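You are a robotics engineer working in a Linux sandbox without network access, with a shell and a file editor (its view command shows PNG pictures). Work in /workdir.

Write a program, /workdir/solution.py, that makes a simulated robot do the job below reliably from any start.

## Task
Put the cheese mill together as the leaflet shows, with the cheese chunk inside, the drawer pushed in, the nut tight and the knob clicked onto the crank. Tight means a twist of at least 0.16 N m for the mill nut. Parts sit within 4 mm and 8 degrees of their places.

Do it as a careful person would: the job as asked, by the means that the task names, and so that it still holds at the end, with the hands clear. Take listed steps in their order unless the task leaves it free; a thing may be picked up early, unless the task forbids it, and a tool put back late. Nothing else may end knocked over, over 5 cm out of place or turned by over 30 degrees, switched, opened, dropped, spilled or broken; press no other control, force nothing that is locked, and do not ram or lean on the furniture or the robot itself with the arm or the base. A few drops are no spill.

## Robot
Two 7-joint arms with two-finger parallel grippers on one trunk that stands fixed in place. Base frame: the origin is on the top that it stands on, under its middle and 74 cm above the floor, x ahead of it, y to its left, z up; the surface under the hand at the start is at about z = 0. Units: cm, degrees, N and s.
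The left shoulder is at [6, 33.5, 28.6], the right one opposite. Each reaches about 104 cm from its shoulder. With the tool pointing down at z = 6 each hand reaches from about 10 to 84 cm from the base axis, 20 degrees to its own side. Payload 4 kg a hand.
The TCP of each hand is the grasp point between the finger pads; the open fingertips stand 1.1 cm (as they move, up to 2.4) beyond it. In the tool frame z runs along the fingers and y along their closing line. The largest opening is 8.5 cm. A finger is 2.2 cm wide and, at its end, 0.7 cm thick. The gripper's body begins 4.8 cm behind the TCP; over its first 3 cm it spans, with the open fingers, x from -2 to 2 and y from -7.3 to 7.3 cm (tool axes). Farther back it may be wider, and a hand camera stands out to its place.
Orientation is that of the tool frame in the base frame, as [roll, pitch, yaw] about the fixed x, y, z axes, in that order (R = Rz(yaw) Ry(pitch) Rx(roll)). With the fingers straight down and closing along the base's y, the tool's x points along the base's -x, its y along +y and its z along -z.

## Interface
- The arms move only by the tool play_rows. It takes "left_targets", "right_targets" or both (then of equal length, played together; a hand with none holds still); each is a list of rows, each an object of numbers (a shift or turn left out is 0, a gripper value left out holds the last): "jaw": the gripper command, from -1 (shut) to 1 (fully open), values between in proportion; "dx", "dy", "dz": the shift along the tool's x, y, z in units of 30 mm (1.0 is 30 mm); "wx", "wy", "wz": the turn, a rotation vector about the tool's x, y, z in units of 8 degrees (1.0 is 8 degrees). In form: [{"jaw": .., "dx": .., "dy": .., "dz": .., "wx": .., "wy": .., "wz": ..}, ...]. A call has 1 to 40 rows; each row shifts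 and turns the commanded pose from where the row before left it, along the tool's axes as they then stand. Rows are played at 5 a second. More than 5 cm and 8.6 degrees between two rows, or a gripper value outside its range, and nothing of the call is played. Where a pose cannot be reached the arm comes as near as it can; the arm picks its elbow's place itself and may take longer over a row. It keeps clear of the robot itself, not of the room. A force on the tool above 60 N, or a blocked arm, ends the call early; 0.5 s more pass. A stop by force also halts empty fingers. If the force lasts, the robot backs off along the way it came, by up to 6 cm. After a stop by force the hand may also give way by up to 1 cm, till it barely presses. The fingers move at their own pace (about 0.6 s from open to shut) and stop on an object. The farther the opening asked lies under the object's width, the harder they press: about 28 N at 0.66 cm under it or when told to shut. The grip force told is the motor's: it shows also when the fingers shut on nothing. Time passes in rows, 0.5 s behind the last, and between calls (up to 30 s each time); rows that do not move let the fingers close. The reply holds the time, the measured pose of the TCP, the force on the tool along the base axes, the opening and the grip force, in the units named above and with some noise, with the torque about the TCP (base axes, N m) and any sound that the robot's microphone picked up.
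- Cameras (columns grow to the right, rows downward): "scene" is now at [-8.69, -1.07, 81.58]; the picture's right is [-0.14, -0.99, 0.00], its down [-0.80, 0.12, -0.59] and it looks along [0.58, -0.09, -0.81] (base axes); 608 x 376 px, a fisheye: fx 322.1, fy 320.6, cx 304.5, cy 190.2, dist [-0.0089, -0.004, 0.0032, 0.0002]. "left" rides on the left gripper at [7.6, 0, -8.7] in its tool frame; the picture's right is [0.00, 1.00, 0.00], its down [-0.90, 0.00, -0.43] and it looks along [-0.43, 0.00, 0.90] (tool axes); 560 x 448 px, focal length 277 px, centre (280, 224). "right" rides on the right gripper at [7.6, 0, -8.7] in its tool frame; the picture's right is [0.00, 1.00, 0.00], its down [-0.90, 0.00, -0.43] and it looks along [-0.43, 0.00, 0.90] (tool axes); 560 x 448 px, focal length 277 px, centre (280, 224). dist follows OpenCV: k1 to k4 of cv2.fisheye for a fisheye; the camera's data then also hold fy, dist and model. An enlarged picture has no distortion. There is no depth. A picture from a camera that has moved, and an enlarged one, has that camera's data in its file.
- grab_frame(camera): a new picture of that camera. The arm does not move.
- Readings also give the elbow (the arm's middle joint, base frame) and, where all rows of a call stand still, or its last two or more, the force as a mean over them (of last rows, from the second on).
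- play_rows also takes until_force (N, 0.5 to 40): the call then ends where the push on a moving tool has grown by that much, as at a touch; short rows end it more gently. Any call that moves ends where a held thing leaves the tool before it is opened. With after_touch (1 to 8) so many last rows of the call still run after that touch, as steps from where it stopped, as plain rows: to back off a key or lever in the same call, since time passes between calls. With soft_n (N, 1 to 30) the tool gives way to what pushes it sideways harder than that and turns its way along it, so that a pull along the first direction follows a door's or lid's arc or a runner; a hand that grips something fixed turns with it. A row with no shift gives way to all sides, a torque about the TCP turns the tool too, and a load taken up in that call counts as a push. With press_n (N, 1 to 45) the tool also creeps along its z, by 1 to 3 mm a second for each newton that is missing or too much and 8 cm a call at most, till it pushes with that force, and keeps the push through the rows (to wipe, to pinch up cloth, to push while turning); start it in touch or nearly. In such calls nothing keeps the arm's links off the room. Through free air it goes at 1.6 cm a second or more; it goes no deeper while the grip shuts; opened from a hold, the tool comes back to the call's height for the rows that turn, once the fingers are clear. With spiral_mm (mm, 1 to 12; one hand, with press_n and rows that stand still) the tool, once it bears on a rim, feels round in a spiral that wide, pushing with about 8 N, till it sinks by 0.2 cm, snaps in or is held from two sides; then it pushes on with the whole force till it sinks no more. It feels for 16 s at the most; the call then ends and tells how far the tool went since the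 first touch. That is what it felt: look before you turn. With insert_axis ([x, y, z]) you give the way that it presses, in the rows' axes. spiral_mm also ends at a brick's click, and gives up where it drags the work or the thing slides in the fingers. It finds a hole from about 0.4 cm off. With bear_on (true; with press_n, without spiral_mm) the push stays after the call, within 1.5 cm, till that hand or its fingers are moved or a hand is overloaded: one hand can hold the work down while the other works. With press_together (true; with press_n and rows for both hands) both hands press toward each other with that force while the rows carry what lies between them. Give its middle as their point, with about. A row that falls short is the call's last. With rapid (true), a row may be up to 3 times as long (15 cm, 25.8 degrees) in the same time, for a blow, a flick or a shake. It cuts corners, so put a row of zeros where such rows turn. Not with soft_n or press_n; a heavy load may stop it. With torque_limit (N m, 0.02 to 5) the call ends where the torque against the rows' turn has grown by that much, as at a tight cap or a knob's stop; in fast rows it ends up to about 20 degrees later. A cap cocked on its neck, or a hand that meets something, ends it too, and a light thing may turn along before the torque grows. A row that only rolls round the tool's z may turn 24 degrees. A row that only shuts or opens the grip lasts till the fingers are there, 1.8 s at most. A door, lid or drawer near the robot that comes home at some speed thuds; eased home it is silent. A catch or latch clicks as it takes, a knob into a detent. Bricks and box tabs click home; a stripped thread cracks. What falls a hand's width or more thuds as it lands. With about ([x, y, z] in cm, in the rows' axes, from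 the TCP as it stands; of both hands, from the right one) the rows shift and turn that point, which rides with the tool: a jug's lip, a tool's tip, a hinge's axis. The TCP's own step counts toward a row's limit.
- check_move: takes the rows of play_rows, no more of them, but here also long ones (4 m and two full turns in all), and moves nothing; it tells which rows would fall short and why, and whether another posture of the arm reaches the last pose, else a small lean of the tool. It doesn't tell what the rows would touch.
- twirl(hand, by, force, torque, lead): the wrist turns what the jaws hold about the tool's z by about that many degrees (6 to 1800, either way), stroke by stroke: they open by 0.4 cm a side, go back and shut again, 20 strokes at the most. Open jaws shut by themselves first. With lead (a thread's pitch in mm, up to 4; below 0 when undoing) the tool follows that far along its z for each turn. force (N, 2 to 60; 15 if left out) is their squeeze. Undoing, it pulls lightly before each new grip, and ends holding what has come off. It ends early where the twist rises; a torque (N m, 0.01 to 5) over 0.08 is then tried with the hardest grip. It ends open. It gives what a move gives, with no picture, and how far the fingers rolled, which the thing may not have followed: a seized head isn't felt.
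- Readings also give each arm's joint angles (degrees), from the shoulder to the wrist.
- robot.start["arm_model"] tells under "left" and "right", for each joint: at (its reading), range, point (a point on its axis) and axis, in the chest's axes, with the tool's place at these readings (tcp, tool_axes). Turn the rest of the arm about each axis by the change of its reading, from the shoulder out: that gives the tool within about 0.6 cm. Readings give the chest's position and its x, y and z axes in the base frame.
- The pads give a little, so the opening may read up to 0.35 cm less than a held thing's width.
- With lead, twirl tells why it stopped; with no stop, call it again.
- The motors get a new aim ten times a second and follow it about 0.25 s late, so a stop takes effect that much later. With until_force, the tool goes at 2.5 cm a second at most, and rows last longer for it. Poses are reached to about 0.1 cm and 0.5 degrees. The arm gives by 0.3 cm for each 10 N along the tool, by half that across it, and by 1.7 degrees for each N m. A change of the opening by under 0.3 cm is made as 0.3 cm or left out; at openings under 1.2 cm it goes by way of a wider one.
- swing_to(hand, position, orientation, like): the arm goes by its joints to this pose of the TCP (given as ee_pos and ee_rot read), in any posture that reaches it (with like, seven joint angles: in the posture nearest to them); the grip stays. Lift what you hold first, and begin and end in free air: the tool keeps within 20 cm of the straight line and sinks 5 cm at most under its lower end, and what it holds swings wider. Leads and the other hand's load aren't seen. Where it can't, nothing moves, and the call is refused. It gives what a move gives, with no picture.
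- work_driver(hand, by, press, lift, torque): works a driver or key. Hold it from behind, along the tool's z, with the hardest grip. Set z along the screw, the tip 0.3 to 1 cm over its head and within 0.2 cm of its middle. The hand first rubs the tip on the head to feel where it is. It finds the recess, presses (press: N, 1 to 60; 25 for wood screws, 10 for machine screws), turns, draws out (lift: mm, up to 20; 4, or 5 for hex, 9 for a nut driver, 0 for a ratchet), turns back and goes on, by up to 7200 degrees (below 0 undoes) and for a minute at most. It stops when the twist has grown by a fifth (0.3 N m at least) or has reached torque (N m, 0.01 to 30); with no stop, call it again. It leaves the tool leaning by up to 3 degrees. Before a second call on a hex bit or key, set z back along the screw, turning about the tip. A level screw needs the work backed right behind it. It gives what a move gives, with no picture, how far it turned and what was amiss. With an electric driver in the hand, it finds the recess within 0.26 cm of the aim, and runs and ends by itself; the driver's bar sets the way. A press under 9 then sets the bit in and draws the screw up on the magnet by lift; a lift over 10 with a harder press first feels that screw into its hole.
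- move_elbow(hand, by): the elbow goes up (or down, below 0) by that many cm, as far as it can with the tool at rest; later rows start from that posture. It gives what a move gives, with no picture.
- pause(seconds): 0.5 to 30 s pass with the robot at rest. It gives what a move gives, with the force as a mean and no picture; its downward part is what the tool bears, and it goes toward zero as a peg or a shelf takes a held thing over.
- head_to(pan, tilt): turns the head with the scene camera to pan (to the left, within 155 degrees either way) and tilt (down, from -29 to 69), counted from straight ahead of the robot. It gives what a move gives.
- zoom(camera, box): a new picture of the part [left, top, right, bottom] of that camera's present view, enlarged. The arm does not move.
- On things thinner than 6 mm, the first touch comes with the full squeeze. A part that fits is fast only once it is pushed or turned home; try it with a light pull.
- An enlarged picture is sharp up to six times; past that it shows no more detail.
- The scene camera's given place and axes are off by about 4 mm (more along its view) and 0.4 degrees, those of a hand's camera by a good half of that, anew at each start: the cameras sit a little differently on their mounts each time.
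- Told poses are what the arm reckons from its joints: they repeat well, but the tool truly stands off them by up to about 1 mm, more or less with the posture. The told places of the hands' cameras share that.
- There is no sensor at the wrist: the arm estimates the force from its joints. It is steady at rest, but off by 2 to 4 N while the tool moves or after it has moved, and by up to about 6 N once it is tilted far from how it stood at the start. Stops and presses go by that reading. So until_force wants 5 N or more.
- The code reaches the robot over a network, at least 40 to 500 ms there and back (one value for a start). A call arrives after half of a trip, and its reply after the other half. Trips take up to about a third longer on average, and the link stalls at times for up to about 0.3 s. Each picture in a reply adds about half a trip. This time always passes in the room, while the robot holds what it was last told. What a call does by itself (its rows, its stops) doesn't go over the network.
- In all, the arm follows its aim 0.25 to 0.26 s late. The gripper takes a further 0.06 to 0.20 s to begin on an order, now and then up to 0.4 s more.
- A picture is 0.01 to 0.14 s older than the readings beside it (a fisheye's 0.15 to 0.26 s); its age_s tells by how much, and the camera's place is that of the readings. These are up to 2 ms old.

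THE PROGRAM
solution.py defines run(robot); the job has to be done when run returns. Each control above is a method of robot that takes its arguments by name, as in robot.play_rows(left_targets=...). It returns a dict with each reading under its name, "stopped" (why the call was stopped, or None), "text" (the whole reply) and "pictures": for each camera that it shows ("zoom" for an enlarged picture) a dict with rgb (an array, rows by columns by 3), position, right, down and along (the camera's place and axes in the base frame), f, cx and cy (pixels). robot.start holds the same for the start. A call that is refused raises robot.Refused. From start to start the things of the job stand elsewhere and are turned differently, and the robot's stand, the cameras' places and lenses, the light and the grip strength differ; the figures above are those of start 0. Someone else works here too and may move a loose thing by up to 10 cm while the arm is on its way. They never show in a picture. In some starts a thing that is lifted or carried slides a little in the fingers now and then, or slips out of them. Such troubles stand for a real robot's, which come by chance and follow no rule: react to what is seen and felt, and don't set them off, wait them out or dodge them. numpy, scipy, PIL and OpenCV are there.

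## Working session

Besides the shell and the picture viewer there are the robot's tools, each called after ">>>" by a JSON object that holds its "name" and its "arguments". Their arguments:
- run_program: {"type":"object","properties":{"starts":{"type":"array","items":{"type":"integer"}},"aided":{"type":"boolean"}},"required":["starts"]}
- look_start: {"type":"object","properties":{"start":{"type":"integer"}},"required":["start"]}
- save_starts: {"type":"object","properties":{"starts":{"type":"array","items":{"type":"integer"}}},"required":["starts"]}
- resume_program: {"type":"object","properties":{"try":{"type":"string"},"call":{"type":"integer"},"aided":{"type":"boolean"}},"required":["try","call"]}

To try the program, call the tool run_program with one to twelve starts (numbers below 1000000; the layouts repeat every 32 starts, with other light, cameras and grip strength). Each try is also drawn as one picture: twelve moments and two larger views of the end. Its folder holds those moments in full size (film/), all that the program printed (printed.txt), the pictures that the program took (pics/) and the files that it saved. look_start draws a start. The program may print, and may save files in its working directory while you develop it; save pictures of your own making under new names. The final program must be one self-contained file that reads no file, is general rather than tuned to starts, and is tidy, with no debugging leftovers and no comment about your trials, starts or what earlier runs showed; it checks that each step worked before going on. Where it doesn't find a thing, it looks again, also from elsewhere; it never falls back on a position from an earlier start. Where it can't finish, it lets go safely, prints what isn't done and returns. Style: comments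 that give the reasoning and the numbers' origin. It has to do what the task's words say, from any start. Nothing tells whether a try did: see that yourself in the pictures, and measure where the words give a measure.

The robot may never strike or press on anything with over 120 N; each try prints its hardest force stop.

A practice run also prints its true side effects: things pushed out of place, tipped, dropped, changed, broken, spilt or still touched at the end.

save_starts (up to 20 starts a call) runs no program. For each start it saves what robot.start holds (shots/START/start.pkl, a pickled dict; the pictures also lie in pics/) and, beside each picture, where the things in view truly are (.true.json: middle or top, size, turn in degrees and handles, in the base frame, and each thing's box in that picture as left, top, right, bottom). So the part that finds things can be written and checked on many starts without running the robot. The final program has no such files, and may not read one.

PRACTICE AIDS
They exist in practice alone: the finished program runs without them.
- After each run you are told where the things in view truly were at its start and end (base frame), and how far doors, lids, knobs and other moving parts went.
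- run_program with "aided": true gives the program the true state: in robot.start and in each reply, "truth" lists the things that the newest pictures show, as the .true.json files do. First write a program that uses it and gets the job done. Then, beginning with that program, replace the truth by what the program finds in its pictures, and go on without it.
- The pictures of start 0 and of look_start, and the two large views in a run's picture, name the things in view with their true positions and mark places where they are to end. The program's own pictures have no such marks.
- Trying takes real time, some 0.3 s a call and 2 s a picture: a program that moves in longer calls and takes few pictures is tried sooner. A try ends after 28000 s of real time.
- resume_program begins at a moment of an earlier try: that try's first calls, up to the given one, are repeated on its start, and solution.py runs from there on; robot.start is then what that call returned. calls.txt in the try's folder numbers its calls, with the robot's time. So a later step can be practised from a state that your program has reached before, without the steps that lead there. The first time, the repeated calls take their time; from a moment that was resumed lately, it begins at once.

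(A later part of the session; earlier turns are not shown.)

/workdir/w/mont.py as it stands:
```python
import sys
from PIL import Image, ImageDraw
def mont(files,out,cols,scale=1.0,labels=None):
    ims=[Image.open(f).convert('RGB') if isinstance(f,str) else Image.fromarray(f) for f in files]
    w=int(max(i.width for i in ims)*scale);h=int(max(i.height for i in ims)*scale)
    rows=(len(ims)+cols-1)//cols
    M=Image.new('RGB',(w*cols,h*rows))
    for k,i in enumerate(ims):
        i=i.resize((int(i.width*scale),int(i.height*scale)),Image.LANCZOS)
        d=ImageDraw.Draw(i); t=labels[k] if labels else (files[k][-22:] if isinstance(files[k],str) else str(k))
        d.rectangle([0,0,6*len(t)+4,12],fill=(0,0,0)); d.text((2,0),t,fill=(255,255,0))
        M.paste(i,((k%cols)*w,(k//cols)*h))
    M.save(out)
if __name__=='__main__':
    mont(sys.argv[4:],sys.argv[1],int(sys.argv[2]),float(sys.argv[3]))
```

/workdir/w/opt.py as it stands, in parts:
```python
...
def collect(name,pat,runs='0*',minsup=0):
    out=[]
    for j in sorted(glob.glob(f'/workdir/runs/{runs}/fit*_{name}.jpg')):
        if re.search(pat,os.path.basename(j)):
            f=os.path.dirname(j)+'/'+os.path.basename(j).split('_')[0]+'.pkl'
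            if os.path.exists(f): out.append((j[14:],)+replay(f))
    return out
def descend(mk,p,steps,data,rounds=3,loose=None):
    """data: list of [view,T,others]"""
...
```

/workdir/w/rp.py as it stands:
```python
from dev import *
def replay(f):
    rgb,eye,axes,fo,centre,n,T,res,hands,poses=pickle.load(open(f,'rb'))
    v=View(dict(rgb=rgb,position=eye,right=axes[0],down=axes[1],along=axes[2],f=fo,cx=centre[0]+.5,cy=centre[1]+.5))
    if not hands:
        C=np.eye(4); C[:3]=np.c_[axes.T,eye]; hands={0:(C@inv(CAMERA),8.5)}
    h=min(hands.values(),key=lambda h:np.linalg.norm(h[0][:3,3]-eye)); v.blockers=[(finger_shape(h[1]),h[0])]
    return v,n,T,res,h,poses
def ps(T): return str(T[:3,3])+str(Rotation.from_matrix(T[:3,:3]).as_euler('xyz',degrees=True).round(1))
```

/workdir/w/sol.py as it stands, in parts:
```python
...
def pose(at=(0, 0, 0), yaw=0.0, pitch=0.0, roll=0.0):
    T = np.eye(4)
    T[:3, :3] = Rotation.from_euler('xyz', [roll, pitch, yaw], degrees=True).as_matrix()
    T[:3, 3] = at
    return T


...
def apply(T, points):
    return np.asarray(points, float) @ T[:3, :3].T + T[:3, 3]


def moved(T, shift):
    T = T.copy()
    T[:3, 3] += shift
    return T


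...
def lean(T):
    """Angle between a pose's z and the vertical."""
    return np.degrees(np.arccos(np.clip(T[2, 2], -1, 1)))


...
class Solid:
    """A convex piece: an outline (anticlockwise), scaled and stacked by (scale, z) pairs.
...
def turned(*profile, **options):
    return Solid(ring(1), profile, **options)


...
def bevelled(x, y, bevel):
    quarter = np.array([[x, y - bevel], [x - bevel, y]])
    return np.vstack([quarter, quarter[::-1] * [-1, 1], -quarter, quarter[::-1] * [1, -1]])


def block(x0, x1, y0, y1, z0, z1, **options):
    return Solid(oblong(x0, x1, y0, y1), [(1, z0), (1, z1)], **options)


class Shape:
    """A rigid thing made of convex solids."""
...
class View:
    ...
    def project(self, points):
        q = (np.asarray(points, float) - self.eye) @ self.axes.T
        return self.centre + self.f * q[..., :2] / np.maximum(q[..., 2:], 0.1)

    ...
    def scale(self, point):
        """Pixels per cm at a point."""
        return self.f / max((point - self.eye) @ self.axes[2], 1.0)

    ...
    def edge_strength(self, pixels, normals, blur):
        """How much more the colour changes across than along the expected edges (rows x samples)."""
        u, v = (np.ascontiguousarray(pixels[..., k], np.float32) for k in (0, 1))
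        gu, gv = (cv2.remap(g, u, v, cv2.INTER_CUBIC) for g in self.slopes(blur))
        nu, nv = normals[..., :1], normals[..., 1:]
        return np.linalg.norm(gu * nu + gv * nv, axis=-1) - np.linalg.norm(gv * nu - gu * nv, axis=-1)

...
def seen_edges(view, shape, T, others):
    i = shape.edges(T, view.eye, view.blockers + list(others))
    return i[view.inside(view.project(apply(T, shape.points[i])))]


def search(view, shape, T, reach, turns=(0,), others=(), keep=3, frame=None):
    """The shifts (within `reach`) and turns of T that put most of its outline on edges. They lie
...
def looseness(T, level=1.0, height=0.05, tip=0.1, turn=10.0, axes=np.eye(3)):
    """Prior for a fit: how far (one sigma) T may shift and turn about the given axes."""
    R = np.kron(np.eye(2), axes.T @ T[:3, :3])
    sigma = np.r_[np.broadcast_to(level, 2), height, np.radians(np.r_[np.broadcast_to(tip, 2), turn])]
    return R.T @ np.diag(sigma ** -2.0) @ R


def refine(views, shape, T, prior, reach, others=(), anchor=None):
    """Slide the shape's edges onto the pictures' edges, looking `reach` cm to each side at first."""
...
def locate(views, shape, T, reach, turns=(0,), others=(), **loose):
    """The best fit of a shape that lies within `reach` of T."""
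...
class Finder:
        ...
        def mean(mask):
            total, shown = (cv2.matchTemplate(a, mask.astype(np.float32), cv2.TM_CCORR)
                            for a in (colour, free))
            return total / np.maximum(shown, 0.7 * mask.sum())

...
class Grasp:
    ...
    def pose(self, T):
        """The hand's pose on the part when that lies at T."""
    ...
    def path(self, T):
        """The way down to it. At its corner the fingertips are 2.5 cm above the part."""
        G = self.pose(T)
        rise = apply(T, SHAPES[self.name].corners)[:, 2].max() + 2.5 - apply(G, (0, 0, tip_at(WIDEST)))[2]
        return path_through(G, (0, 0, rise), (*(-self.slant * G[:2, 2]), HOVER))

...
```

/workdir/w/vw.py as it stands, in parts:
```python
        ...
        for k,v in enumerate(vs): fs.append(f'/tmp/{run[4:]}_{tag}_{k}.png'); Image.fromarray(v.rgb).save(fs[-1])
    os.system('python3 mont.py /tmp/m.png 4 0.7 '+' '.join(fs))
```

```bash
cd /workdir/w; cat > t61.py <<'E'
from rp import *
import cv2
ims=[]
def overlay(v,shape,T,others=()):
    i=seen_edges(v,shape,T,others); pts=apply(T,shape.points[i]); uv=v.project(pts)
    normals,stretch=v.normals(pts,shape.tangents[i]@T[:3,:3].T); scale=v.scale(pts.mean(0))
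    span=2.5; steps=np.linspace(-span,span,21)
    s=v.edge_strength(uv[:,None]+steps[:,None]*normals[:,None],normals[:,None],span/4)
    peak=(s[:,1:-1]>=s[:,:-2])&(s[:,1:-1]>=s[:,2:]); merit=np.sqrt(s[:,1:-1].clip(0))*peak*np.exp(-(steps[1:-1]/span)**2)
    k=merit.argmax(1)+1; b=s[np.arange(len(k)),k]; near=(np.abs(steps[k])<max(1.2,.03*scale))*np.clip((b-2)/3,0,1)*(merit.max(1)>0)
    im=cv2.resize(v.rgb[...,::-1].copy(),None,fx=2,fy=2,interpolation=cv2.INTER_CUBIC)
    for p,n in zip(uv,near): cv2.circle(im,tuple(np.round((p+.5)*2-.5).astype(int)),1,(0,255,0) if n>.5 else (0,0,255),-1)
    return im[:, 330:680]
v,n,T,res,h,poses=replay('../runs/039_start73/fit021.pkl'); shape=SHAPES[n]
for U in (T, moved(T,[.1,0,0]), T@pose(yaw=180), moved(T,[.1,0,0])@pose(yaw=180)):
    ft=refine([v],shape,U,looseness(U),0.15); print(ps(ft.pose),ft.support, v.scale(T[:3,3]))
    ims.append(overlay(v,shape,ft.pose))
cv2.imwrite('/tmp/m.png',np.hstack(ims))
E
python3 t61.py 2>&1 | tail
```

```text
[47.86 16.21  0.02][ 0.  -0.   0.3] 0.6558991093508422 26.333787245075115
[47.94 16.21 -0.02][0.  0.  0.3] 0.805239442666299 26.333787245075115
[47.85 16.21 -0.01][  -0.    -0.  -179.8] 0.7023717577421218 26.333787245075115
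[47.94 16.21 -0.02][  -0.     0.  -179.7] 0.7239814033457288 26.333787245075115
```

View /tmp/m.png

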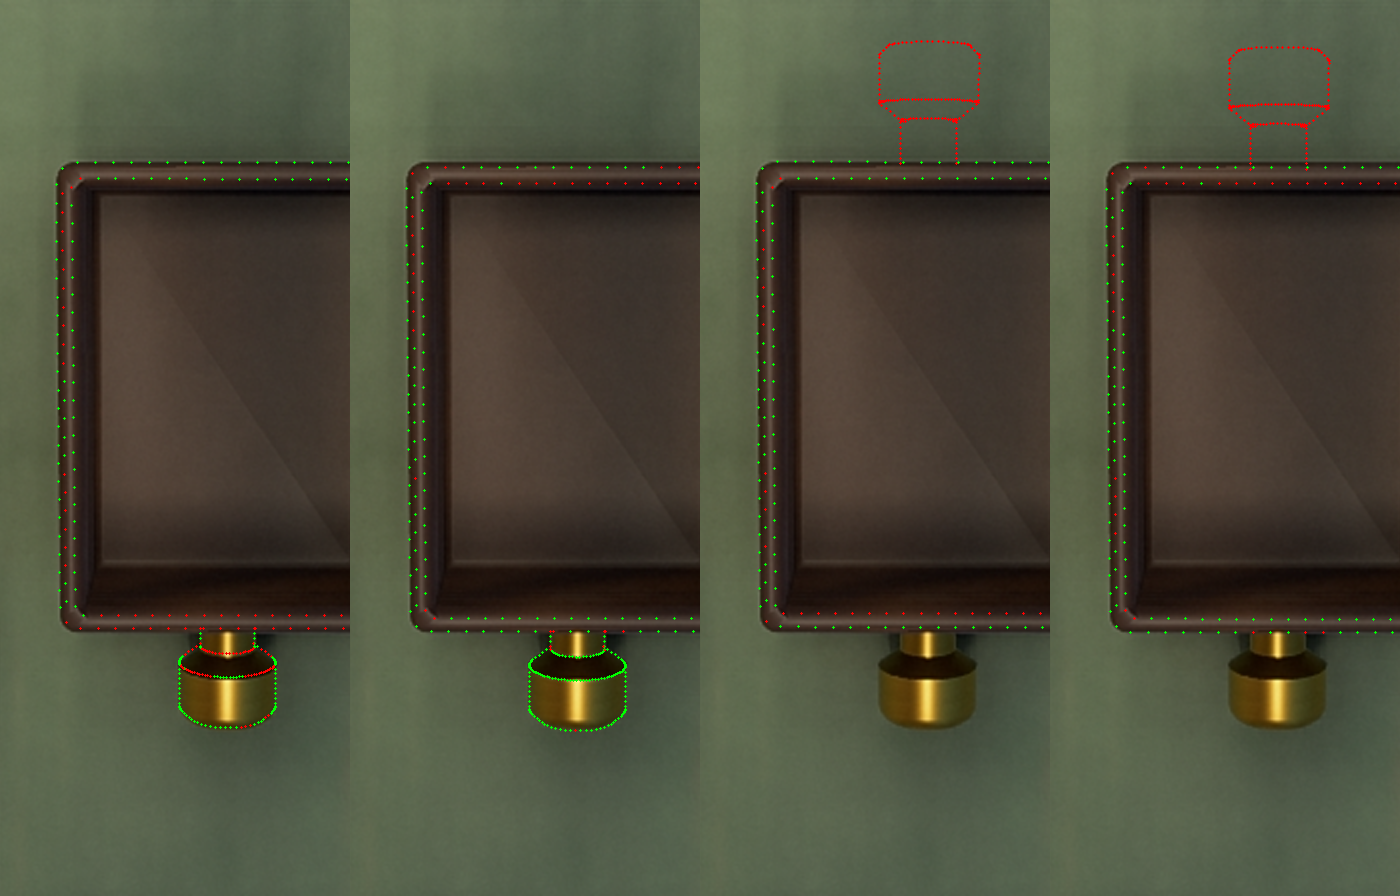

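```bash
cd /workdir/w; cat opt.py; tail -25 ../runs/039_start73/log.txt | cut -c1-200; ls ../runs/039_start73 | grep -v fit; ls ../runs/03[2-9]_*/fit*_inspect_drawer.jpg | wc -l
```

```text
from rp import *
import glob,re,os
def collect(name,pat,runs='0*',minsup=0):
    out=[]
    for j in sorted(glob.glob(f'/workdir/runs/{runs}/fit*_{name}.jpg')):
        if re.search(pat,os.path.basename(j)):
            f=os.path.dirname(j)+'/'+os.path.basename(j).split('_')[0]+'.pkl'
            if os.path.exists(f): out.append((j[14:],)+replay(f))
    return out
def descend(mk,p,steps,data,rounds=3,loose=None):
    """data: list of [view,T,others]"""
    def score(p,keep=False):
        sh=mk(**p); F=[refine([v],sh,T,looseness(T,**(loose or dict(height=.03))),0.15,o) for v,T,o in data]
        if keep:
            for d,f in zip(data,F): d[1]=f.pose
        return np.mean([f.support for f in F]),F
    best,_=score(p,True)
    for r in range(rounds):
        for k,s in steps.items():
            for d in (s,-s):
                ok=False
                while True:
                    q=dict(p); q[k]=round(p[k]+d/(1+(r==rounds-1)),3); sc,_=score(q)
                    if sc>best+.001: best,p,ok=sc,q,True
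                    else: break
                if ok: break
        best,F=score(p,True); print(round(best,3),p,flush=True)
    print(np.array([f.support for f in F])); return p
   fit107 see_seat crank sup 0.96 seen 0.47 [59.87 -2.89 14.93] [-0.1 -0.0 179.6] moved [-0.16 0.19 -0.02] 0.1deg
#403 t975 l 2r  [52.74 -2.82 22.23] [-179.9 0.2 -30.3] F[-0 -1 -1] o2.48 stops so far: 1, the hardest at 70 N
   fit108 see_load knob sup 0.99 seen 0.77 [52.79 -2.84 18.62] [0.0 0.4 -60.3] moved [0.02 -0.01 -0.04] 0.2deg err[0.09 -0.05 0.07]
#405 t977 l 4r {'until_force': 7} [52.68 -2.79 20.72] [-179.9 0.2 -30.3] F[-0 0 1] o2.48 stops so far: 1, the hardest at 70 N
#406 t979 l 7r {'until_force': 7} [52.69 -2.79 19.30] [-179.9 0.2 -30.3] F[0 -2 0] o2.48 stops so far: 1, the hardest at 70 N
#407 t981 l 3r  [52.70 -2.81 19.21] [-179.9 0.1 -30.3] F[0 -1 4] o2.48 stops so far: 1, the hardest at 70 N
#408 t982 l jaw-0.11  [52.66 -2.86 19.05] [-179.9 0.1 -30.3] F[1 0 -0] o3.79 stops so far: 1, the hardest at 70 N
#409 t984 l 5r  [52.65 -2.84 21.58] [-179.9 0.0 -30.3] F[-0 -2 -1] o3.79 stops so far: 1, the hardest at 70 N
#410 t985 l 2r  [52.66 -2.87 25.05] [-179.9 0.0 -30.3] F[-0 -2 -1] o3.79 stops so far: 1, the hardest at 70 N
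> press_knob left
#411 t986 l jaw-1.00  [52.66 -2.87 25.01] [-179.9 0.1 -30.3] F[-1 -1 -1] o0.0 stops so far: 1, the hardest at 70 N
#412 t988 l 6r  [52.86 -3.01 21.88] [-179.9 0.1 -30.3] F[-0 -1 0] o0.0 stops so far: 1, the hardest at 70 N
#413 t991 l 10r {'until_force': 7} [52.97 -3.07 21.07] [-179.9 -0.2 -30.3] F[1 -1 2] o0.0 stops so far: 1, the hardest at 70 N | stopped in row 9 (left hand): the force on the tool changed by as much 
#414 t994 l 10r {'press_n': 15} [52.93 -3.14 20.84] [180.0 -0.5 -30.2] F[-2 -1 14] o0.0 heard: snap | stops so far: 1, the hardest at 70 N
#415 t996 l 4r  [52.89 -2.92 22.17] [-179.9 -0.1 -30.3] F[-0 -1 -0] o0.0 stops so far: 1, the hardest at 70 N
#416 t997 l 2r  [52.84 -2.99 22.96] [-179.9 -0.1 -30.3] F[1 -1 -1] o0.0 stops so far: 1, the hardest at 70 N
#417 t998 l 2r  [52.94 -3.00 26.12] [-179.9 -0.1 -30.3] F[0 -0 -1] o0.0 stops so far: 1, the hardest at 70 N
#418 t1000 l jaw1.00  [52.93 -3.01 26.06] [-179.9 0.0 -30.3] F[0 -0 -1] o8.48 stops so far: 1, the hardest at 70 N
> confirm left knob
> see_at_mill knob left
   fit109 check knob sup 0.99 seen 1.00 [52.79 -2.89 15.57] [-2.1 0.2 87.4] moved [-0.10 0.13 0.02] 3.0deg err[0.03 0.01 0.12]
== end at call 419 cpu 75 mem 255 196
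> back_off left
#420 t1004 l swing_to  [37.17 26.27 68.68] [-172.2 -54.2 -12.2] F[1 2 2] o8.48 q[-3 -25 -11 75 1 75 -1] stops so far: 1, the hardest at 70 N
> back_off right
calls.txt
film
film.png
ident01.jpg
ident01.pkl
log.txt
pics
printed.txt
solution.py
state_barrel.pkl
state_cheese.pkl
state_crank.pkl
state_disc.pkl
state_drawer.pkl
state_end.pkl
state_knob.pkl
state_lid.pkl
state_nut.pkl
state_plate.pkl
106
```

```bash
cd /workdir/w; cat > t62.py <<'E'
from opt import *
def mk(L,W,H,b,s,e,t,ti,bev,kz,kn,kr,k0,k1,k2):
    at=pose((0,0,kz),pitch=90)
    return Shape(Solid(bevelled(L,W,bev),[(s,0),(1,e),(1,H-e),(s,H)]),
      block(-(L-t),L-t,-(W-t),W-t,H-ti,H,opaque=False),
      turned((kn,3.9),(kn,k0),at=at), turned((kn,k0),(kr,k0+.3),(kr,k1),(kr-.15,k2),at=at))
D=collect('drawer','inspect','03[2-9]*')
data=[]
for j,v,n,T,res,h,poses in D:
    R=res.pose if hasattr(res,'pose') else res[0] if isinstance(res,tuple) else res
    if lean(R)>5: continue
    fs=[locate([v],SHAPES[n],R@pose(yaw=y),.3,height=.1) for y in (0,180)]
    f=max(fs,key=lambda f:f.support)
    if f.support>.65 and f.seen>.9: data.append([v,f.pose,()])
print(len(D),len(data)); data=data[::2]
p=dict(L=3.98,W=2.88,H=3.36,b=0,s=.96,e=.14,t=.27,ti=.3,bev=.2,kz=1.72,kn=.49,kr=.87,k0=4.7,k1=5.82,k2=5.97)
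descend(mk,p,dict(L=.03,W=.03,t=.04,H=.05,s=.01,e=.05,kz=.04,k0=.04,k1=.04,k2=.04,kn=.02,kr=.02),data,3,loose=dict(height=.08))
E
time timeout 560 python3 t62.py 2>&1 | tail -20
```

```text
106 83
0.81 {'L': 3.95, 'W': 2.88, 'H': 3.41, 'b': 0, 's': 0.95, 'e': 0.19, 't': 0.27, 'ti': 0.3, 'bev': 0.2, 'kz': 1.72, 'kn': 0.49, 'kr': 0.87, 'k0': 4.7, 'k1': 5.82, 'k2': 5.97}
0.81 {'L': 3.95, 'W': 2.88, 'H': 3.41, 'b': 0, 's': 0.95, 'e': 0.19, 't': 0.27, 'ti': 0.3, 'bev': 0.2, 'kz': 1.72, 'kn': 0.49, 'kr': 0.87, 'k0': 4.7, 'k1': 5.82, 'k2': 5.97}
0.83 {'L': 3.95, 'W': 2.88, 'H': 3.385, 'b': 0, 's': 0.945, 'e': 0.19, 't': 0.29, 'ti': 0.3, 'bev': 0.2, 'kz': 1.76, 'kn': 0.49, 'kr': 0.87, 'k0': 4.7, 'k1': 5.82, 'k2': 5.97}
[0.81 0.88 0.79 0.86 0.97 0.91 0.87 0.86 0.76 0.81 0.83 0.88 0.67 0.78 0.79 0.85 0.89 0.97 0.97 0.98 0.94 0.8  0.84 0.79 0.83 0.66 0.87 0.74 0.81 0.8  0.78 0.73 0.75
 0.78 0.86 0.91 0.7  0.67 0.86 0.91 0.86 0.85]
real	1m29.139s
user	1m28.220s
sys	0m0.963s
```

```bash
cd /workdir/w; cat > t63.py <<'E'
from opt import *
import sys
n=sys.argv[1]
D=collect(n,'inspect','0[23][0-9]*')
KN=Shape(*SHAPES['drawer'].solids[2:]); BOX=Shape(SHAPES['drawer'].solids[0])
rows=[]
for j,v,n,T,res,h,poses in D:
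    R=res.pose if hasattr(res,'pose') else res[0] if isinstance(res,tuple) else res
    if n=='cheese' and lean(R)>8 and lean(R)<172: continue
    if n=='drawer':
        fs=[refine([v],KN,U,looseness(U,level=.15,height=.1,turn=1),.25,[(BOX,U)]) for U in (R,R@pose(yaw=180))]
        ev=[(f.support-.25)*f.length for f in fs]
        rows.append((abs(ev[0]-ev[1]),j,[round(f.support,2) for f in fs],[round(f.length) for f in fs],round(lean(R))))
    else:
        fs=[locate([v],SHAPES[n],R@pose(yaw=y),.4,(0,-8,8)) for y in (0,180)]
        rows.append((abs(fs[0].support-fs[1].support),j,[round(f.support,2) for f in fs],[round(f.length) for f in fs],round(v.scale(R[:3,3]))))
rows.sort(key=lambda r:r[0]); print(len(rows))
for r in rows[:14]: print(round(r[0],2),*r[1:])
print(np.percentile([r[0] for r in rows],[5,25,50,75]))
print('flipped:'); 
for r in rows:
    if (r[2][1]-.25)*r[3][1]>(r[2][0]-.25)*r[3][0]: print(round(r[0],2),*r[1:])
E
(timeout 560 python3 t63.py drawer 2>&1 | tail -40 > /tmp/o1) & timeout 560 python3 t63.py cheese 2>&1 | tail -40 > /tmp/o2; wait; cat /tmp/o1 /tmp/o2
```

```text
(no output)
```

```bash
cd /workdir/w; free -m; tail -3 /tmp/mem.log; cat /tmp/o1 /tmp/o2; ls ../runs/0[23][0-9]*/fit*_inspect_cheese.jpg | wc -l;  ls ../runs/0[23][0-9]*/fit*_inspect_drawer.jpg | wc -l
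```

```text
               total        used        free      shared  buff/cache   available
Mem:            3984         298        3773          13          71        3685
Swap:              0           0           0
24 14 4 3 3 3 3 3 1 0 avail 3595
05:26:53
22 14 2 1 1 1 1 1 0 0 avail 1909
277
267
```

```bash
cd /workdir/w; cat >> opt.py <<'E'
def each(name,pat,runs='0*'):
    for j in sorted(glob.glob(f'/workdir/runs/{runs}/fit*_{name}.jpg')):
        if re.search(pat,os.path.basename(j)):
            f=os.path.dirname(j)+'/'+os.path.basename(j).split('_')[0]+'.pkl'
            if os.path.exists(f): yield (j[14:],)+replay(f)
E
sed -i 's/D=collect(/D=each(/' t63.py
(timeout 560 python3 t63.py drawer 2>&1 | tail -40 > /tmp/o1) & timeout 560 python3 t63.py cheese 2>&1 | tail -40 > /tmp/o2; wait; cat /tmp/o1 /tmp/o2
```

```text
267
0.15 039_start75/fit027_inspect_drawer.jpg [0.0, np.float64(0.25)] [0, 195] 0
0.77 037_start39/fit016_inspect_drawer.jpg [np.float64(0.02), np.float64(0.0)] [255, 233] 0
3.59 022_start1/fit081_inspect_drawer.jpg [np.float64(0.22), np.float64(0.21)] [343, 150] 0
4.71 031_start12/fit025_inspect_drawer.jpg [np.float64(0.29), 0.0] [105, 0] 1
6.27 029_start13/fit017_inspect_drawer.jpg [0.0, np.float64(0.32)] [0, 86] 0
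13.07 022_start1/fit037_inspect_drawer.jpg [np.float64(0.19), np.float64(0.21)] [342, 150] 0
13.12 022_start1/fit064_inspect_drawer.jpg [np.float64(0.0), np.float64(0.0)] [236, 291] 0
16.43 032_start43/fit029_inspect_drawer.jpg [0.0, np.float64(0.16)] [0, 174] 0
21.45 022_start1/fit032_inspect_drawer.jpg [np.float64(0.18), np.float64(0.04)] [381, 228] 0
23.82 039_start75/fit028_inspect_drawer.jpg [0.0, np.float64(0.12)] [0, 187] 0
25.96 022_start1/fit052_inspect_drawer.jpg [np.float64(0.0), np.float64(0.0)] [235, 337] 0
31.53 029_start1/fit032_inspect_drawer.jpg [np.float64(0.1), np.float64(0.0)] [293, 48] 10
34.35 022_start1/fit020_inspect_drawer.jpg [np.float64(0.28), np.float64(0.14)] [353, 216] 0
37.88 022_start1/fit076_inspect_drawer.jpg [np.float64(0.23), np.float64(0.06)] [379, 236] 0
[ 40.78 204.66 224.02 242.2 ]
flipped:
0.77 037_start39/fit016_inspect_drawer.jpg [np.float64(0.02), np.float64(0.0)] [255, 233] 0
3.59 022_start1/fit081_inspect_drawer.jpg [np.float64(0.22), np.float64(0.21)] [343, 150] 0
6.27 029_start13/fit017_inspect_drawer.jpg [0.0, np.float64(0.32)] [0, 86] 0
13.07 022_start1/fit037_inspect_drawer.jpg [np.float64(0.19), np.float64(0.21)] [342, 150] 0
31.53 029_start1/fit032_inspect_drawer.jpg [np.float64(0.1), np.float64(0.0)] [293, 48] 10
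77.3 031_start12/fit015_inspect_drawer.jpg [0.0, np.float64(0.78)] [0, 146] 0
119.48 032_start16/fit021_inspect_drawer.jpg [np.float64(0.12), np.float64(0.54)] [172, 331] 0
205.81 039_start73/fit027_inspect_drawer.jpg [np.float64(0.0), np.float64(0.93)] [385, 160] 0
214.5 029_start9/fit040_inspect_drawer.jpg [np.float64(0.14), np.float64(0.9)] [179, 299] 1
215.73 037_start40/fit060_inspect_drawer.jpg [np.float64(0.08), np.float64(0.95)] [233, 254] 2
218.22 039_start73/fit026_inspect_drawer.jpg [np.float64(0.01), np.float64(0.96)] [318, 201] 0
221.8 029_start13/fit023_inspect_drawer.jpg [np.float64(0.06), np.float64(0.95)] [268, 246] 0
225.98 033_start41/fit021_inspect_drawer.jpg [np.float64(0.01), np.float64(0.91)] [284, 238] 0
229.25 039_start73/fit021_inspect_drawer.jpg [np.float64(0.0), np.float64(0.97)] [256, 228] 0
232.37 024_start13/fit027_inspect_drawer.jpg [np.float64(0.01), np.float64(0.97)] [221, 252] 0
184
0.0 032_start47/fit025_inspect_cheese.jpg [np.float64(0.13), np.float64(0.13)] [556, 557] 53
0.0 037_start42/fit050_inspect_cheese.jpg [np.float64(0.0), np.float64(0.0)] [1095, 1088] 59
0.0 032_start47/fit022_inspect_cheese.jpg [np.float64(0.08), np.float64(0.08)] [667, 665] 58
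0.0 024_start1/fit045_inspect_cheese.jpg [np.float64(0.06), np.float64(0.06)] [1155, 1147] 60
0.03 038_start47/fit023_inspect_cheese.jpg [np.float64(0.09), np.float64(0.12)] [661, 660] 58
0.12 023_start15/fit017_inspect_cheese.jpg [np.float64(0.45), np.float64(0.33)] [908, 899] 54
0.14 033_start41/fit065_inspect_cheese.jpg [np.float64(0.66), np.float64(0.52)] [1102, 1090] 60
0.19 032_start16/fit053_inspect_cheese.jpg [np.float64(0.82), np.float64(0.63)] [1061, 1051] 58
0.21 031_start3/fit037_inspect_cheese.jpg [np.float64(0.86), np.float64(0.65)] [1199, 1211] 60
0.22 038_start47/fit022_inspect_cheese.jpg [np.float64(0.83), np.float64(0.61)] [558, 558] 53
0.22 033_start41/fit056_inspect_cheese.jpg [np.float64(0.83), np.float64(0.61)] [696, 695] 60
0.23 033_start41/fit064_inspect_cheese.jpg [np.float64(0.74), np.float64(0.51)] [892, 882] 54
0.24 024_start3/fit036_inspect_cheese.jpg [np.float64(0.87), np.float64(0.64)] [1203, 1218] 61
0.24 032_start47/fit030_inspect_cheese.jpg [np.float64(0.91), np.float64(0.67)] [1175, 1186] 59
[0.22 0.31 0.38 0.41]
flipped:
0.0 037_start42/fit050_inspect_cheese.jpg [np.float64(0.0), np.float64(0.0)] [1095, 1088] 59
0.0 032_start47/fit022_inspect_cheese.jpg [np.float64(0.08), np.float64(0.08)] [667, 665] 58
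0.0 024_start1/fit045_inspect_cheese.jpg [np.float64(0.06), np.float64(0.06)] [1155, 1147] 60
0.03 038_start47/fit023_inspect_cheese.jpg [np.float64(0.09), np.float64(0.12)] [661, 660] 58
```

```bash
cd /workdir; grep -n -E 'drawer' runs/037_start40/log.txt | cut -c1-190 | sed -n 1,60p | grep -A8 -B8 'fit60 '; python3 w/mont.py /tmp/m.png 3 0.9 runs/037_start40/fit060_*.jpg runs/029_start13/fit017_*.jpg runs/031_start12/fit025_*.jpg runs/039_start75/fit027_*.jpg runs/032_start16/fit021_*.jpg runs/037_start39/fit016_*.jpg
```

```text
212:!! Trouble in insert : the drawer stopped 1.5 cm short of its seat
221:!! Trouble in set_down : the drawer slipped out of the fingers
222:!! Trouble in back_off : the drawer slipped out of the fingers
224:> search_for drawer 
227:> identify drawer 
232:   ident2 drawer sup 0.80 lean 2 low -0.18 [61.28 18.03 1.66] true [61.30 18.00 1.70]
233:> take drawer left w5.8 tilt 35 slant 0 seat True
237:   fit54 watch drawer sup 0.77 seen 1.00 [61.46 16.93 -0.04] [0.9 -1.4 -79.5] moved [0.03 -0.13 0.00] 179.6deg err[0.31 -2.04 -0.04]
243:   fit60 inspect drawer sup 0.81 seen 1.00 [61.49 16.86 -0.09] [0.9 -1.4 -79.5] moved [0.03 -0.06 -0.05] 0.0deg err[0.34 -2.10 -0.09]
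246:> take drawer left w5.8 tilt 0 slant 0 seat True
250:   fit61 watch drawer sup 0.78 seen 1.00 [61.38 17.11 -0.09] [0.9 -1.4 100.5] moved [-0.11 0.24 0.00] 180.0deg err[-0.07 0.07 -0.08]
253:   fit64 inspect drawer sup 0.78 seen 1.00 [61.34 17.15 -0.11] [0.9 -1.3 100.2] moved [-0.04 0.05 -0.03] 0.3deg err[-0.11 0.12 -0.11]
255:> search_for drawer
258:> identify drawer 
263:   ident3 drawer sup 0.79 lean 1 low -0.11 [61.26 18.04 1.68] true [61.30 18.00 1.70]
265:> take drawer left w5.8 tilt 35 slant 0 seat True
269:   fit65 watch drawer sup 0.80 seen 1.00 [61.42 17.01 -0.01] [0.7 -0.9 100.3] moved [0.00 -0.06 0.01] 0.1deg err[-0.04 -0.02 -0.01]
```

View /tmp/m.png

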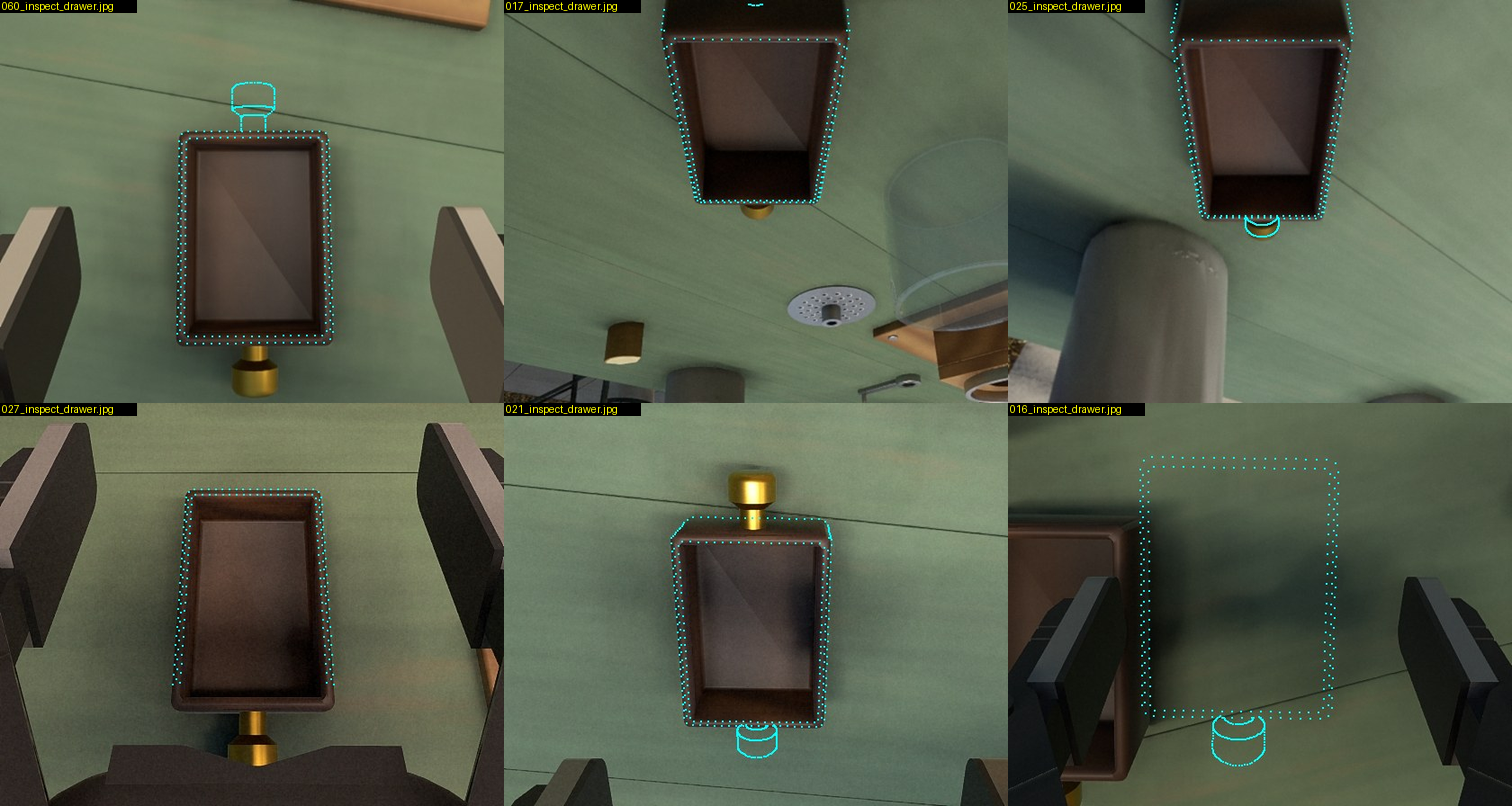

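```bash
cd /workdir/w; cat devrun.py | head -150; cat ed.py; cat src/g_hand.py
```

```text
"""dev wrapper: logs calls and fits, saves the job's state at each step for resume_program"""
import sys,os,pickle,time,traceback,glob,re
os.environ.setdefault('OMP_NUM_THREADS','1')
sys.path.insert(0,'/workdir/w')
import numpy as np, cv2
import sol as S
from dev import truth,draw
from PIL import Image
cv2.setNumThreads(1)
LOG=None; N=[0]; TRUTH={}
def log(*a):
    print(*a,file=LOG,flush=True)
def f2(v,k=2): return '['+' '.join(f'{x:.{k}f}' for x in v)+']'
def ps(T): return f2(T[:3,3])+' '+f2(S.Rotation.from_matrix(T[:3,:3]).as_euler('xyz',degrees=True),1)
class Proxy:
    def __init__(s,r): s._r=r; s.start=r.start; s.Refused=r.Refused
    def __getattr__(s,n):
        if n.startswith('_'): raise AttributeError(n)
        def f(**k):
            N[0]+=1
            try: r=getattr(s._r,n)(**k)
            except s.Refused as e: log(f'#{N[0]} {n} REFUSED {e}'); raise
            if r.get('truth'): TRUTH.update(truth(r['truth']))
            h=k.get('hand') or ('left' if 'left_targets' in k else 'right' if 'right_targets' in k else None)
            if h and h+'_ee_pos' in r:
                rows=k.get(h+'_targets'); o={a:b for a,b in k.items() if a not in('hand','position','orientation','like','left_targets','right_targets')}
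                w=(f"jaw{rows[0]['jaw']:.2f}" if 'jaw' in rows[0] else f'{len(rows)}r') if rows else n
                extra=[l for l in r['text'].split('\n') if l and not re.match(r'(t:|left_|right_|chest|head pan|truth|left joints|right joints)',l)]
                log(f"#{N[0]} t{r['t']:.0f} {h[0]} {w} {o or ''} {f2(r[h+'_ee_pos'])} {f2(r[h+'_ee_rot'],1)} F{f2(r[h+'_contact_force'],0)} o{r[h+'_opening']}"+(' q'+f2(r[h+'_joint angles'],0) if n=='swing_to' else ''),' | '.join(extra)[:400])
            return r
        return f
depth=[0]; K=[0]
def name_of(shape):
    for n,s in list(S.SHAPES.items())+[(k,v) for k,v in vars(S).items() if isinstance(v,S.Shape)]:
        if s is shape: return n
    return '?'
_n=name_of
def name_of(s): return _n(s).lower()
def wrap_fit(fn,oi):
    def g(views,shape,T,*a,**k):
        depth[0]+=1
        try: r=fn(views,shape,T,*a,**k)
        finally: depth[0]-=1
        caller=sys._getframe(1).f_code.co_name
        if caller=='fit_lying': caller=CALLER[0]
        if caller=='<listcomp>' and sys._getframe(2).f_code.co_name=='see_at_mill' or caller=='see_at_mill': caller='check'
        if LOG and depth[0]==0 and caller not in('fit_fallen','find','<listcomp>','<genexpr>','fit_held'):
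            n=name_of(shape); d=(r.pose-T)[:3,3]; K[0]+=1
            e=''
            pass
            if n in TRUTH and caller in('inspect','watch','check','see_load','measure_leaflet'): e=' err'+f2(S.apply(r.pose,shape.middle)-S.apply(TRUTH[n],shape.middle))
            log(f'   fit{K[0]} {caller} {n} sup {r.support:.2f} seen {r.seen:.2f} {ps(r.pose)} moved {f2(d)} {S.gap_between(T,r.pose)[1]:.1f}deg'+e)
            if caller!='watch' or r.support<S.SURE:
                others=k.get('others',a[oi] if len(a)>oi else ())
                Image.fromarray(draw(views[0],[(shape,r.pose)],1,others)).save(f'fit{K[0]:03d}_{caller}_{n}.jpg',quality=88)
                v=views[0]; sl=v._slopes; v._slopes={}
                pickle.dump((v.rgb,v.eye,v.axes,v.f,v.centre,n,T,r.pose,JOB[0] and {h.side:(h.pose,h.opening,h.holds,h.in_hand) for h in JOB[0].hands},JOB[0] and JOB[0].scene.poses),open(f'fit{K[0]:03d}.pkl','wb')); v._slopes=sl
        return r
    return g
S.refine=wrap_fit(S.refine,2); S.locate=wrap_fit(S.locate,2)
_fl=S.fit_lying
_wl=wrap_fit(lambda views,shape,T,reach,others,roughly=False:_fl(views[0],name_of(shape),T,reach,others,roughly),1)
def fit_lying(view,name,T,reach,others,roughly=False):
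    CALLER[0]=sys._getframe(1).f_code.co_name
    return _wl([view],S.SHAPES[name],T,reach,others,roughly)
S.fit_lying=fit_lying; CALLER=[None]
_fh=S.fit_held
def _fh2(views,shape,T,pads): return _fh(views[0],name_of(shape),T,pads)
_w=wrap_fit(_fh2,9)
def see_load(view,name,T,pads): return _w([view],S.SHAPES[name],T,pads)
S.fit_held=see_load
_ff=S.fit_fallen; I=[0]
def fit_fallen(views,name,near,table,others):
    r=_ff(views,name,near,table,others)
    if LOG:
        I[0]+=1
        log(f'   ident{I[0]} {name}',r and f'sup {r.support:.2f} lean {S.lean(r.pose):.0f} low {S.lowest(name,r.pose):.2f} {f2(S.middle_of(name,r.pose))}','true',name in TRUTH and f2(S.middle_of(name,TRUTH[name])))
        for v in views: v._slopes={}
        pickle.dump((views,name,near,table,others,TRUTH.get(name)),open(f'ident{I[0]:02d}.pkl','wb'))
        Image.fromarray(np.hstack([draw(v,[(S.SHAPES[name],r.pose)] if r else []) for v in views])).save(f'ident{I[0]:02d}.jpg')
    return r
S.fit_fallen=fit_fallen
JOB=[None]; S.log=log
def save(job,tag):
    st=dict(poses=job.scene.poses,seated=job.scene.seated,handled=job.scene.handled,margins=job.scene.margins,table=(job.scene.table.pose,job.scene.table.half),start={k:v for k,v in job.robot.start.items() if k!='pictures'},
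            hands=[{k:v for k,v in vars(h).items() if k not in('robot','arm')} for h in job.hands],n=N[0],extra={k:v for k,v in vars(job).items() if k not in('robot','scene','hands','planner')})
    pickle.dump(st,open(f'state_{tag}.pkl','wb')); log(f'== {tag} at call {N[0]} cpu {time.process_time():.0f} mem {mem()}')
def restore(robot,path):
    st=pickle.load(open(path,'rb')); robot.start=st['start']; job=S.Job(robot); sc=job.scene
    sc.handled=st.get('handled',set()); sc.margins['leaflet']=1
    sc.poses,sc.seated=st['poses'],set(st['seated']); sc.table=S.Table.__new__(S.Table); sc.table.pose,sc.table.half=st['table']
    sc.shapes['wall']=sc.table.wall_behind(sc.poses['leaflet'])[0]; vars(job).update(st['extra'])
    for h,d in zip(job.hands,st['hands']): vars(h).update(d)
    N[0]=st['n']; return job
def trace(cls,*names):
    for n in names:
        def mk(fn,n):
            def g(self,*a,**k):
                if n=='fit': save(self,a[0])
                log('>',n,*[x if isinstance(x,str) else (f'{x.grasp.name} {x.hand.side} w{x.grasp.grip.width} tilt {x.grasp.tilt} slant {x.grasp.slant} seat {not x.stands}' if isinstance(x,S.Plan) else getattr(x,'side','')) for x in a])
                JOB[0]=self
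                try: r=fn(self,*a,**k)
                except S.Trouble as e: log('!! Trouble in',n,':',e); raise
                if n=='calibrate': log('   mount',f2(S.twist_between(S.CAMERA,a[0].mount@S.CAMERA)*[1,1,1,57.3,57.3,57.3]),'mill',ps(self.scene.poses['mill']))
                if r is False: log('< False')
                return r
            return g
        if hasattr(cls,n): setattr(cls,n,mk(getattr(cls,n),n))
trace(S.Job,'measure_leaflet','identify','confirm','see_at_mill','fit','take','insert','set_down','push_drawer','calibrate','search_for','screw','back_off','make_room','press_knob','drag','aim_crank','see_crank')
def throw(self,hand,rng):
    """dev only: throw the held part, to practise the recovery"""
    n=hand.holds
    hand.go(S.raised(hand.pose,rng.uniform(-8,3)))
    to=S.bearing((self.scene.poses['mill']-hand.pose)[:3,3])
    for _ in range(20):
        d=S.pose(yaw=to+rng.normal()*90)[:3,0]; sp=rng.uniform(.5,3)
        if self.scene.clearance(S.placed(hand.balls(),np.array([S.moved(hand.pose,k*sp*d) for k in (1,2,3,4)]))).min()>2: break
    else: sp=0
    v=(d*sp)@hand.pose[:3,:3]/3; w=rng.uniform(-.45,.45,3)*(sp>0)
    rows=[dict(dx=v[0],dy=v[1],dz=v[2],wx=w[0],wy=w[1],wz=w[2]) for _ in range(4)]
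    rows=[{k:float(x) for k,x in r.items()} for r in rows]; rows[1]['jaw']=float(np.clip(2*(hand.opening+1)/8.5-1,-1,1))
    hand.holds=None; hand.play(rows); hand.aim=hand.pose; hand.jaw(0)
def force_drops(names,seed):
    pending=list(names); rng=np.random.default_rng(seed); carry=S.Mover.carry
    def g(self,hand,goals,to_seat):
        n=hand.holds
        if n in pending:
            pending.remove(n); throw(self,hand,rng)
            raise S.Lost(f'DROP {n}')
        return carry(self,hand,goals,to_seat)
    S.Mover.carry=g
class Done(Exception): pass
def practise(robot,names,rounds=3,seed=0,resume=None):
    """throw each part some times; a recovery counts when the part is again held by its seat grip"""
    robot=begin(robot); rng=np.random.default_rng(seed+int(abs(robot.start["left_ee_pos"][0])*100))
    def insert(self,hand): raise Done(hand)
    S.Job.insert=insert
    if resume:
        now=robot.start; job=restore(robot,resume)
        for h in job.hands: h.read(now)
    else: job=S.Job(robot); job.survey()
    JOB[0]=job; k=0
    for name in names:
        hand=None
        for r in range(rounds+1):
            try:
                if hand:
                    throw(job,hand,rng); k+=1; job.last=hand.pose@hand.in_hand; save(job,f'{k}{name}')
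                if hand or (resume and name not in job.scene.poses):
def sub(f,a,b,n=1):
    f='/workdir/w/'+f; s=open(f).read(); assert s.count(a)==n or (n==0 and a in s),(f,a,s.count(a)); open(f,'w').write(s.replace(a,b))
def between(f,a,b,new):
    """replace from the start of a up to (not including) b"""
    f='/workdir/w/'+f; s=open(f).read(); i=s.index(a); j=s.index(b,i) if b else len(s); open(f,'w').write(s[:i]+new+s[j:])
# ------------------------------------------------------------------------- working one hand

CAMERA = pose((7.6, 0, -8.7), pitch=-25.5) @ pose(yaw=90)   # right, down, along in the tool frame
TOUCH = 7           # N; the force reading is off by up to 4 N while the arm moves


class Hand:
    """One arm's controls, with its latest readings."""

    def __init__(self, robot, side, chest):
        self.robot, self.side = robot, side
        self.arm = Arm(robot.start['arm_model'][side], chest)
        self.mount = np.eye(4)      # the error of the camera's told place, in the tool frame
        self.refused = []           # poses to which the robot found no way
        self.trail = []             # the postures by which it has come since it was folded away
        self.holds, self.grip, self.in_hand = None, None, None
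        self.sound = ''             # the last thing that the microphone picked up
        self.read(robot.start)
        self.aim = self.pose

    def read(self, reply):
        roll, pitch, yaw = reply[f'{self.side}_ee_rot']
        self.pose = pose(reply[f'{self.side}_ee_pos'], yaw, pitch, roll)
        self.q = np.array(reply[f'{self.side}_joint angles'], float)
        self.force = np.array(reply[f'{self.side}_contact_force'], float)
        self.opening = reply[f'{self.side}_opening']
        return reply

    def call(self, control, **arguments):
        reply = self.read(getattr(self.robot, control)(**arguments))
        self.sound = next((line for line in reply['text'].splitlines() if line.startswith('heard')), self.sound)
        if self.holds and (self.opening < self.grip.width - 0.8 or 'left the tool' in (reply['stopped'] or '')):
            name, self.holds = self.holds, None
            raise Lost(f'the {name} slipped out of the fingers')
        return reply

    def play(self, rows, **options):
        """Play any number of rows; gives the last reply."""
        for k in range(0, len(rows), 40):
            reply = self.call('play_rows', **{f'{self.side}_targets': rows[k:k + 40]}, **options)
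            if reply['stopped']:
                break
        return reply

    def press_down(self, rows, force, **options):
        self.play(rows, press_n=force, insert_axis=(-self.pose[2, :3]).tolist(), **options)

    def rows_to(self, target, step):
        """Rows of `step` cm and at most 5 degrees that lead straight to a pose."""
        start = self.pose.copy()
        # The wrist sticks within 0.4 degrees of its aim; correcting that would only shake it.
        if gap_between(start, self.aim)[1] < 1:
            start[:3, :3] = self.aim[:3, :3]
        self.aim = target
        length, angle = gap_between(start, target)
        count = int(np.ceil(max(length / step, angle / 5, 1)))
        turn = twist_between(start, target)[3:] / count
        shift = (target[:3, 3] - start[:3, 3]) / count
        rows = []
        for k in range(count):
            axes = twisted(start, np.r_[0, 0, 0, k * turn])[:3, :3]
            values = np.r_[shift @ axes / 3, np.degrees(turn) / 8]
            rows.append(dict(zip(('dx', 'dy', 'dz', 'wx', 'wy', 'wz'), map(float, values))))
        return rows

    def line(self, target, step=2.0, **options):
        return self.play(self.rows_to(target, step), **options)

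    def go(self, target, step=2.0):
        """Go to a pose through free air."""
        # After a press, the first centimetres of a move only take the load off the arm.
        for _ in range(2):
            reply = self.line(target, step)
            length = gap_between(self.pose, target)[0]
            if reply['stopped'] or length < 0.4:
                break
        if reply['stopped'] or length > 1:
            raise Trouble(f'the {self.side} arm stopped {length:.1f} cm short: {reply["stopped"]}')

    def settle(self, target, point=(0, 0, 0), within=0.04):
        """Bring a point that rides with the tool onto the vertical through its target. The
        joints stick and slip by about 1 mm, so only part of each miss is made up."""
        for _ in range(6):
            miss = apply(target, point) - apply(self.pose, point)
            if np.linalg.norm(miss * [1, 1, 0.4]) < within:
                break
            self.line(moved(target, self.pose[:3, 3] + 0.7 * miss - target[:3, 3]))

    def jaw(self, opening):
        self.play([{'jaw': float(np.clip(2 * opening / WIDEST - 1, -1, 1))}])

    def swing(self, end):
        """Go by the joints to a posture. The robot wants the tool to stay within 20 cm of the
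        straight line and to sink by 5 cm at most, so a longer arc is made in halves."""
        start = self.q
        way = self.arm.forward(np.linspace(start, end, 15))[0][:, :3, 3]
        bulge = np.linalg.norm(way - np.linspace(way[0], way[-1], 15), axis=1).max()
        if bulge > 14 or way[:, 2].min() < min(way[0, 2], way[-1, 2]) - 3:
            self.swing((start + end) / 2)
            self.swing(end)
            return
        T = self.arm.pose_at(end)
        angles = Rotation.from_matrix(T[:3, :3]).as_euler('xyz', degrees=True)
        try:
            reply = self.call('swing_to', hand=self.side, position=T[:3, 3].tolist(),
                              orientation=angles.tolist(), like=end.tolist())
        except self.robot.Refused as refusal:
            raise Barred(f'the {self.side} arm refused a swing: {refusal}') from None
        self.aim = T
        if reply['stopped']:
            self.refused.append(T)
            raise Trouble(f'the {self.side} arm did not end its swing: {reply["stopped"]}')
        if np.abs(self.q - end).max() > 12:
            raise Barred(f'the {self.side} arm took another posture')

    def was_refused(self, T):
        return any(length < 6 and angle < 40 for length, angle in (gap_between(T, U) for U in self.refused))

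    def balls(self):
        balls = hand_balls(self.opening)
        return np.vstack([balls, load_balls(self.holds, self.in_hand)]) if self.holds else balls

    def look(self, point=None, radius=None):
        """A picture from the hand's camera: all of it, or enlarged around a point."""
        if point is None:
            picture = self.robot.grab_frame(camera=self.side)['pictures'][self.side]
        else:
            x, y, depth = apply(inv(self.pose @ CAMERA), point)
            box = window(np.array([280, 224]) + 277 * np.array([x, y]) / depth, 277 * radius / depth, (560, 448))
            picture = self.robot.zoom(camera=self.side, box=box)['pictures']['zoom']
        return View(picture, self.pose @ self.mount @ inv(self.pose), [(finger_shape(self.opening), self.pose)])


def window(centre, radius, size):
    """A zoom box of the picture's proportions that holds a circle; pictures are sharp up to 6 times."""
    size = np.array(size)
    half = size / size.min() * np.clip(radius, size.min() / 12, size.min() / 2)
    centre = np.clip(centre, half, size - half)
    return [int(round(v)) for v in (*(centre - half), *(centre + half))]


def mount_error(tools, fits):
    """The error of a hand camera's told place, and the mill's pose, from fits of the mill in
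    pictures taken at several rolls of the hand: the error turns with the hand, the mill does not."""
    upright = pose((*fits[0].pose[:2, 3], 0), bearing(fits[0].pose[:, 0]))
    # The task gives the camera's error as about 2 mm and 0.2 degrees; the mill stands on z = 0.
    sigma = np.r_[[0.2] * 3, np.radians([0.2] * 3), 10, 10, 0.03, np.radians([0.15, 0.15, 20])]
    roots = [np.linalg.cholesky(fit.info + 1e-6 * np.eye(6)).T for fit in fits]

    def unpack(x):
        return twisted(CAMERA, x[:6]) @ inv(CAMERA), twisted(upright, x[6:])

    def misses(x):
        mount, mill = unpack(x)
        return np.concatenate([x / sigma] + [root @ twist_between(fit.pose, T @ inv(mount) @ inv(T) @ mill)
                                             for T, fit, root in zip(tools, fits, roots)])

    return unpack(least_squares(misses, np.zeros(12), x_scale=sigma).x)
```

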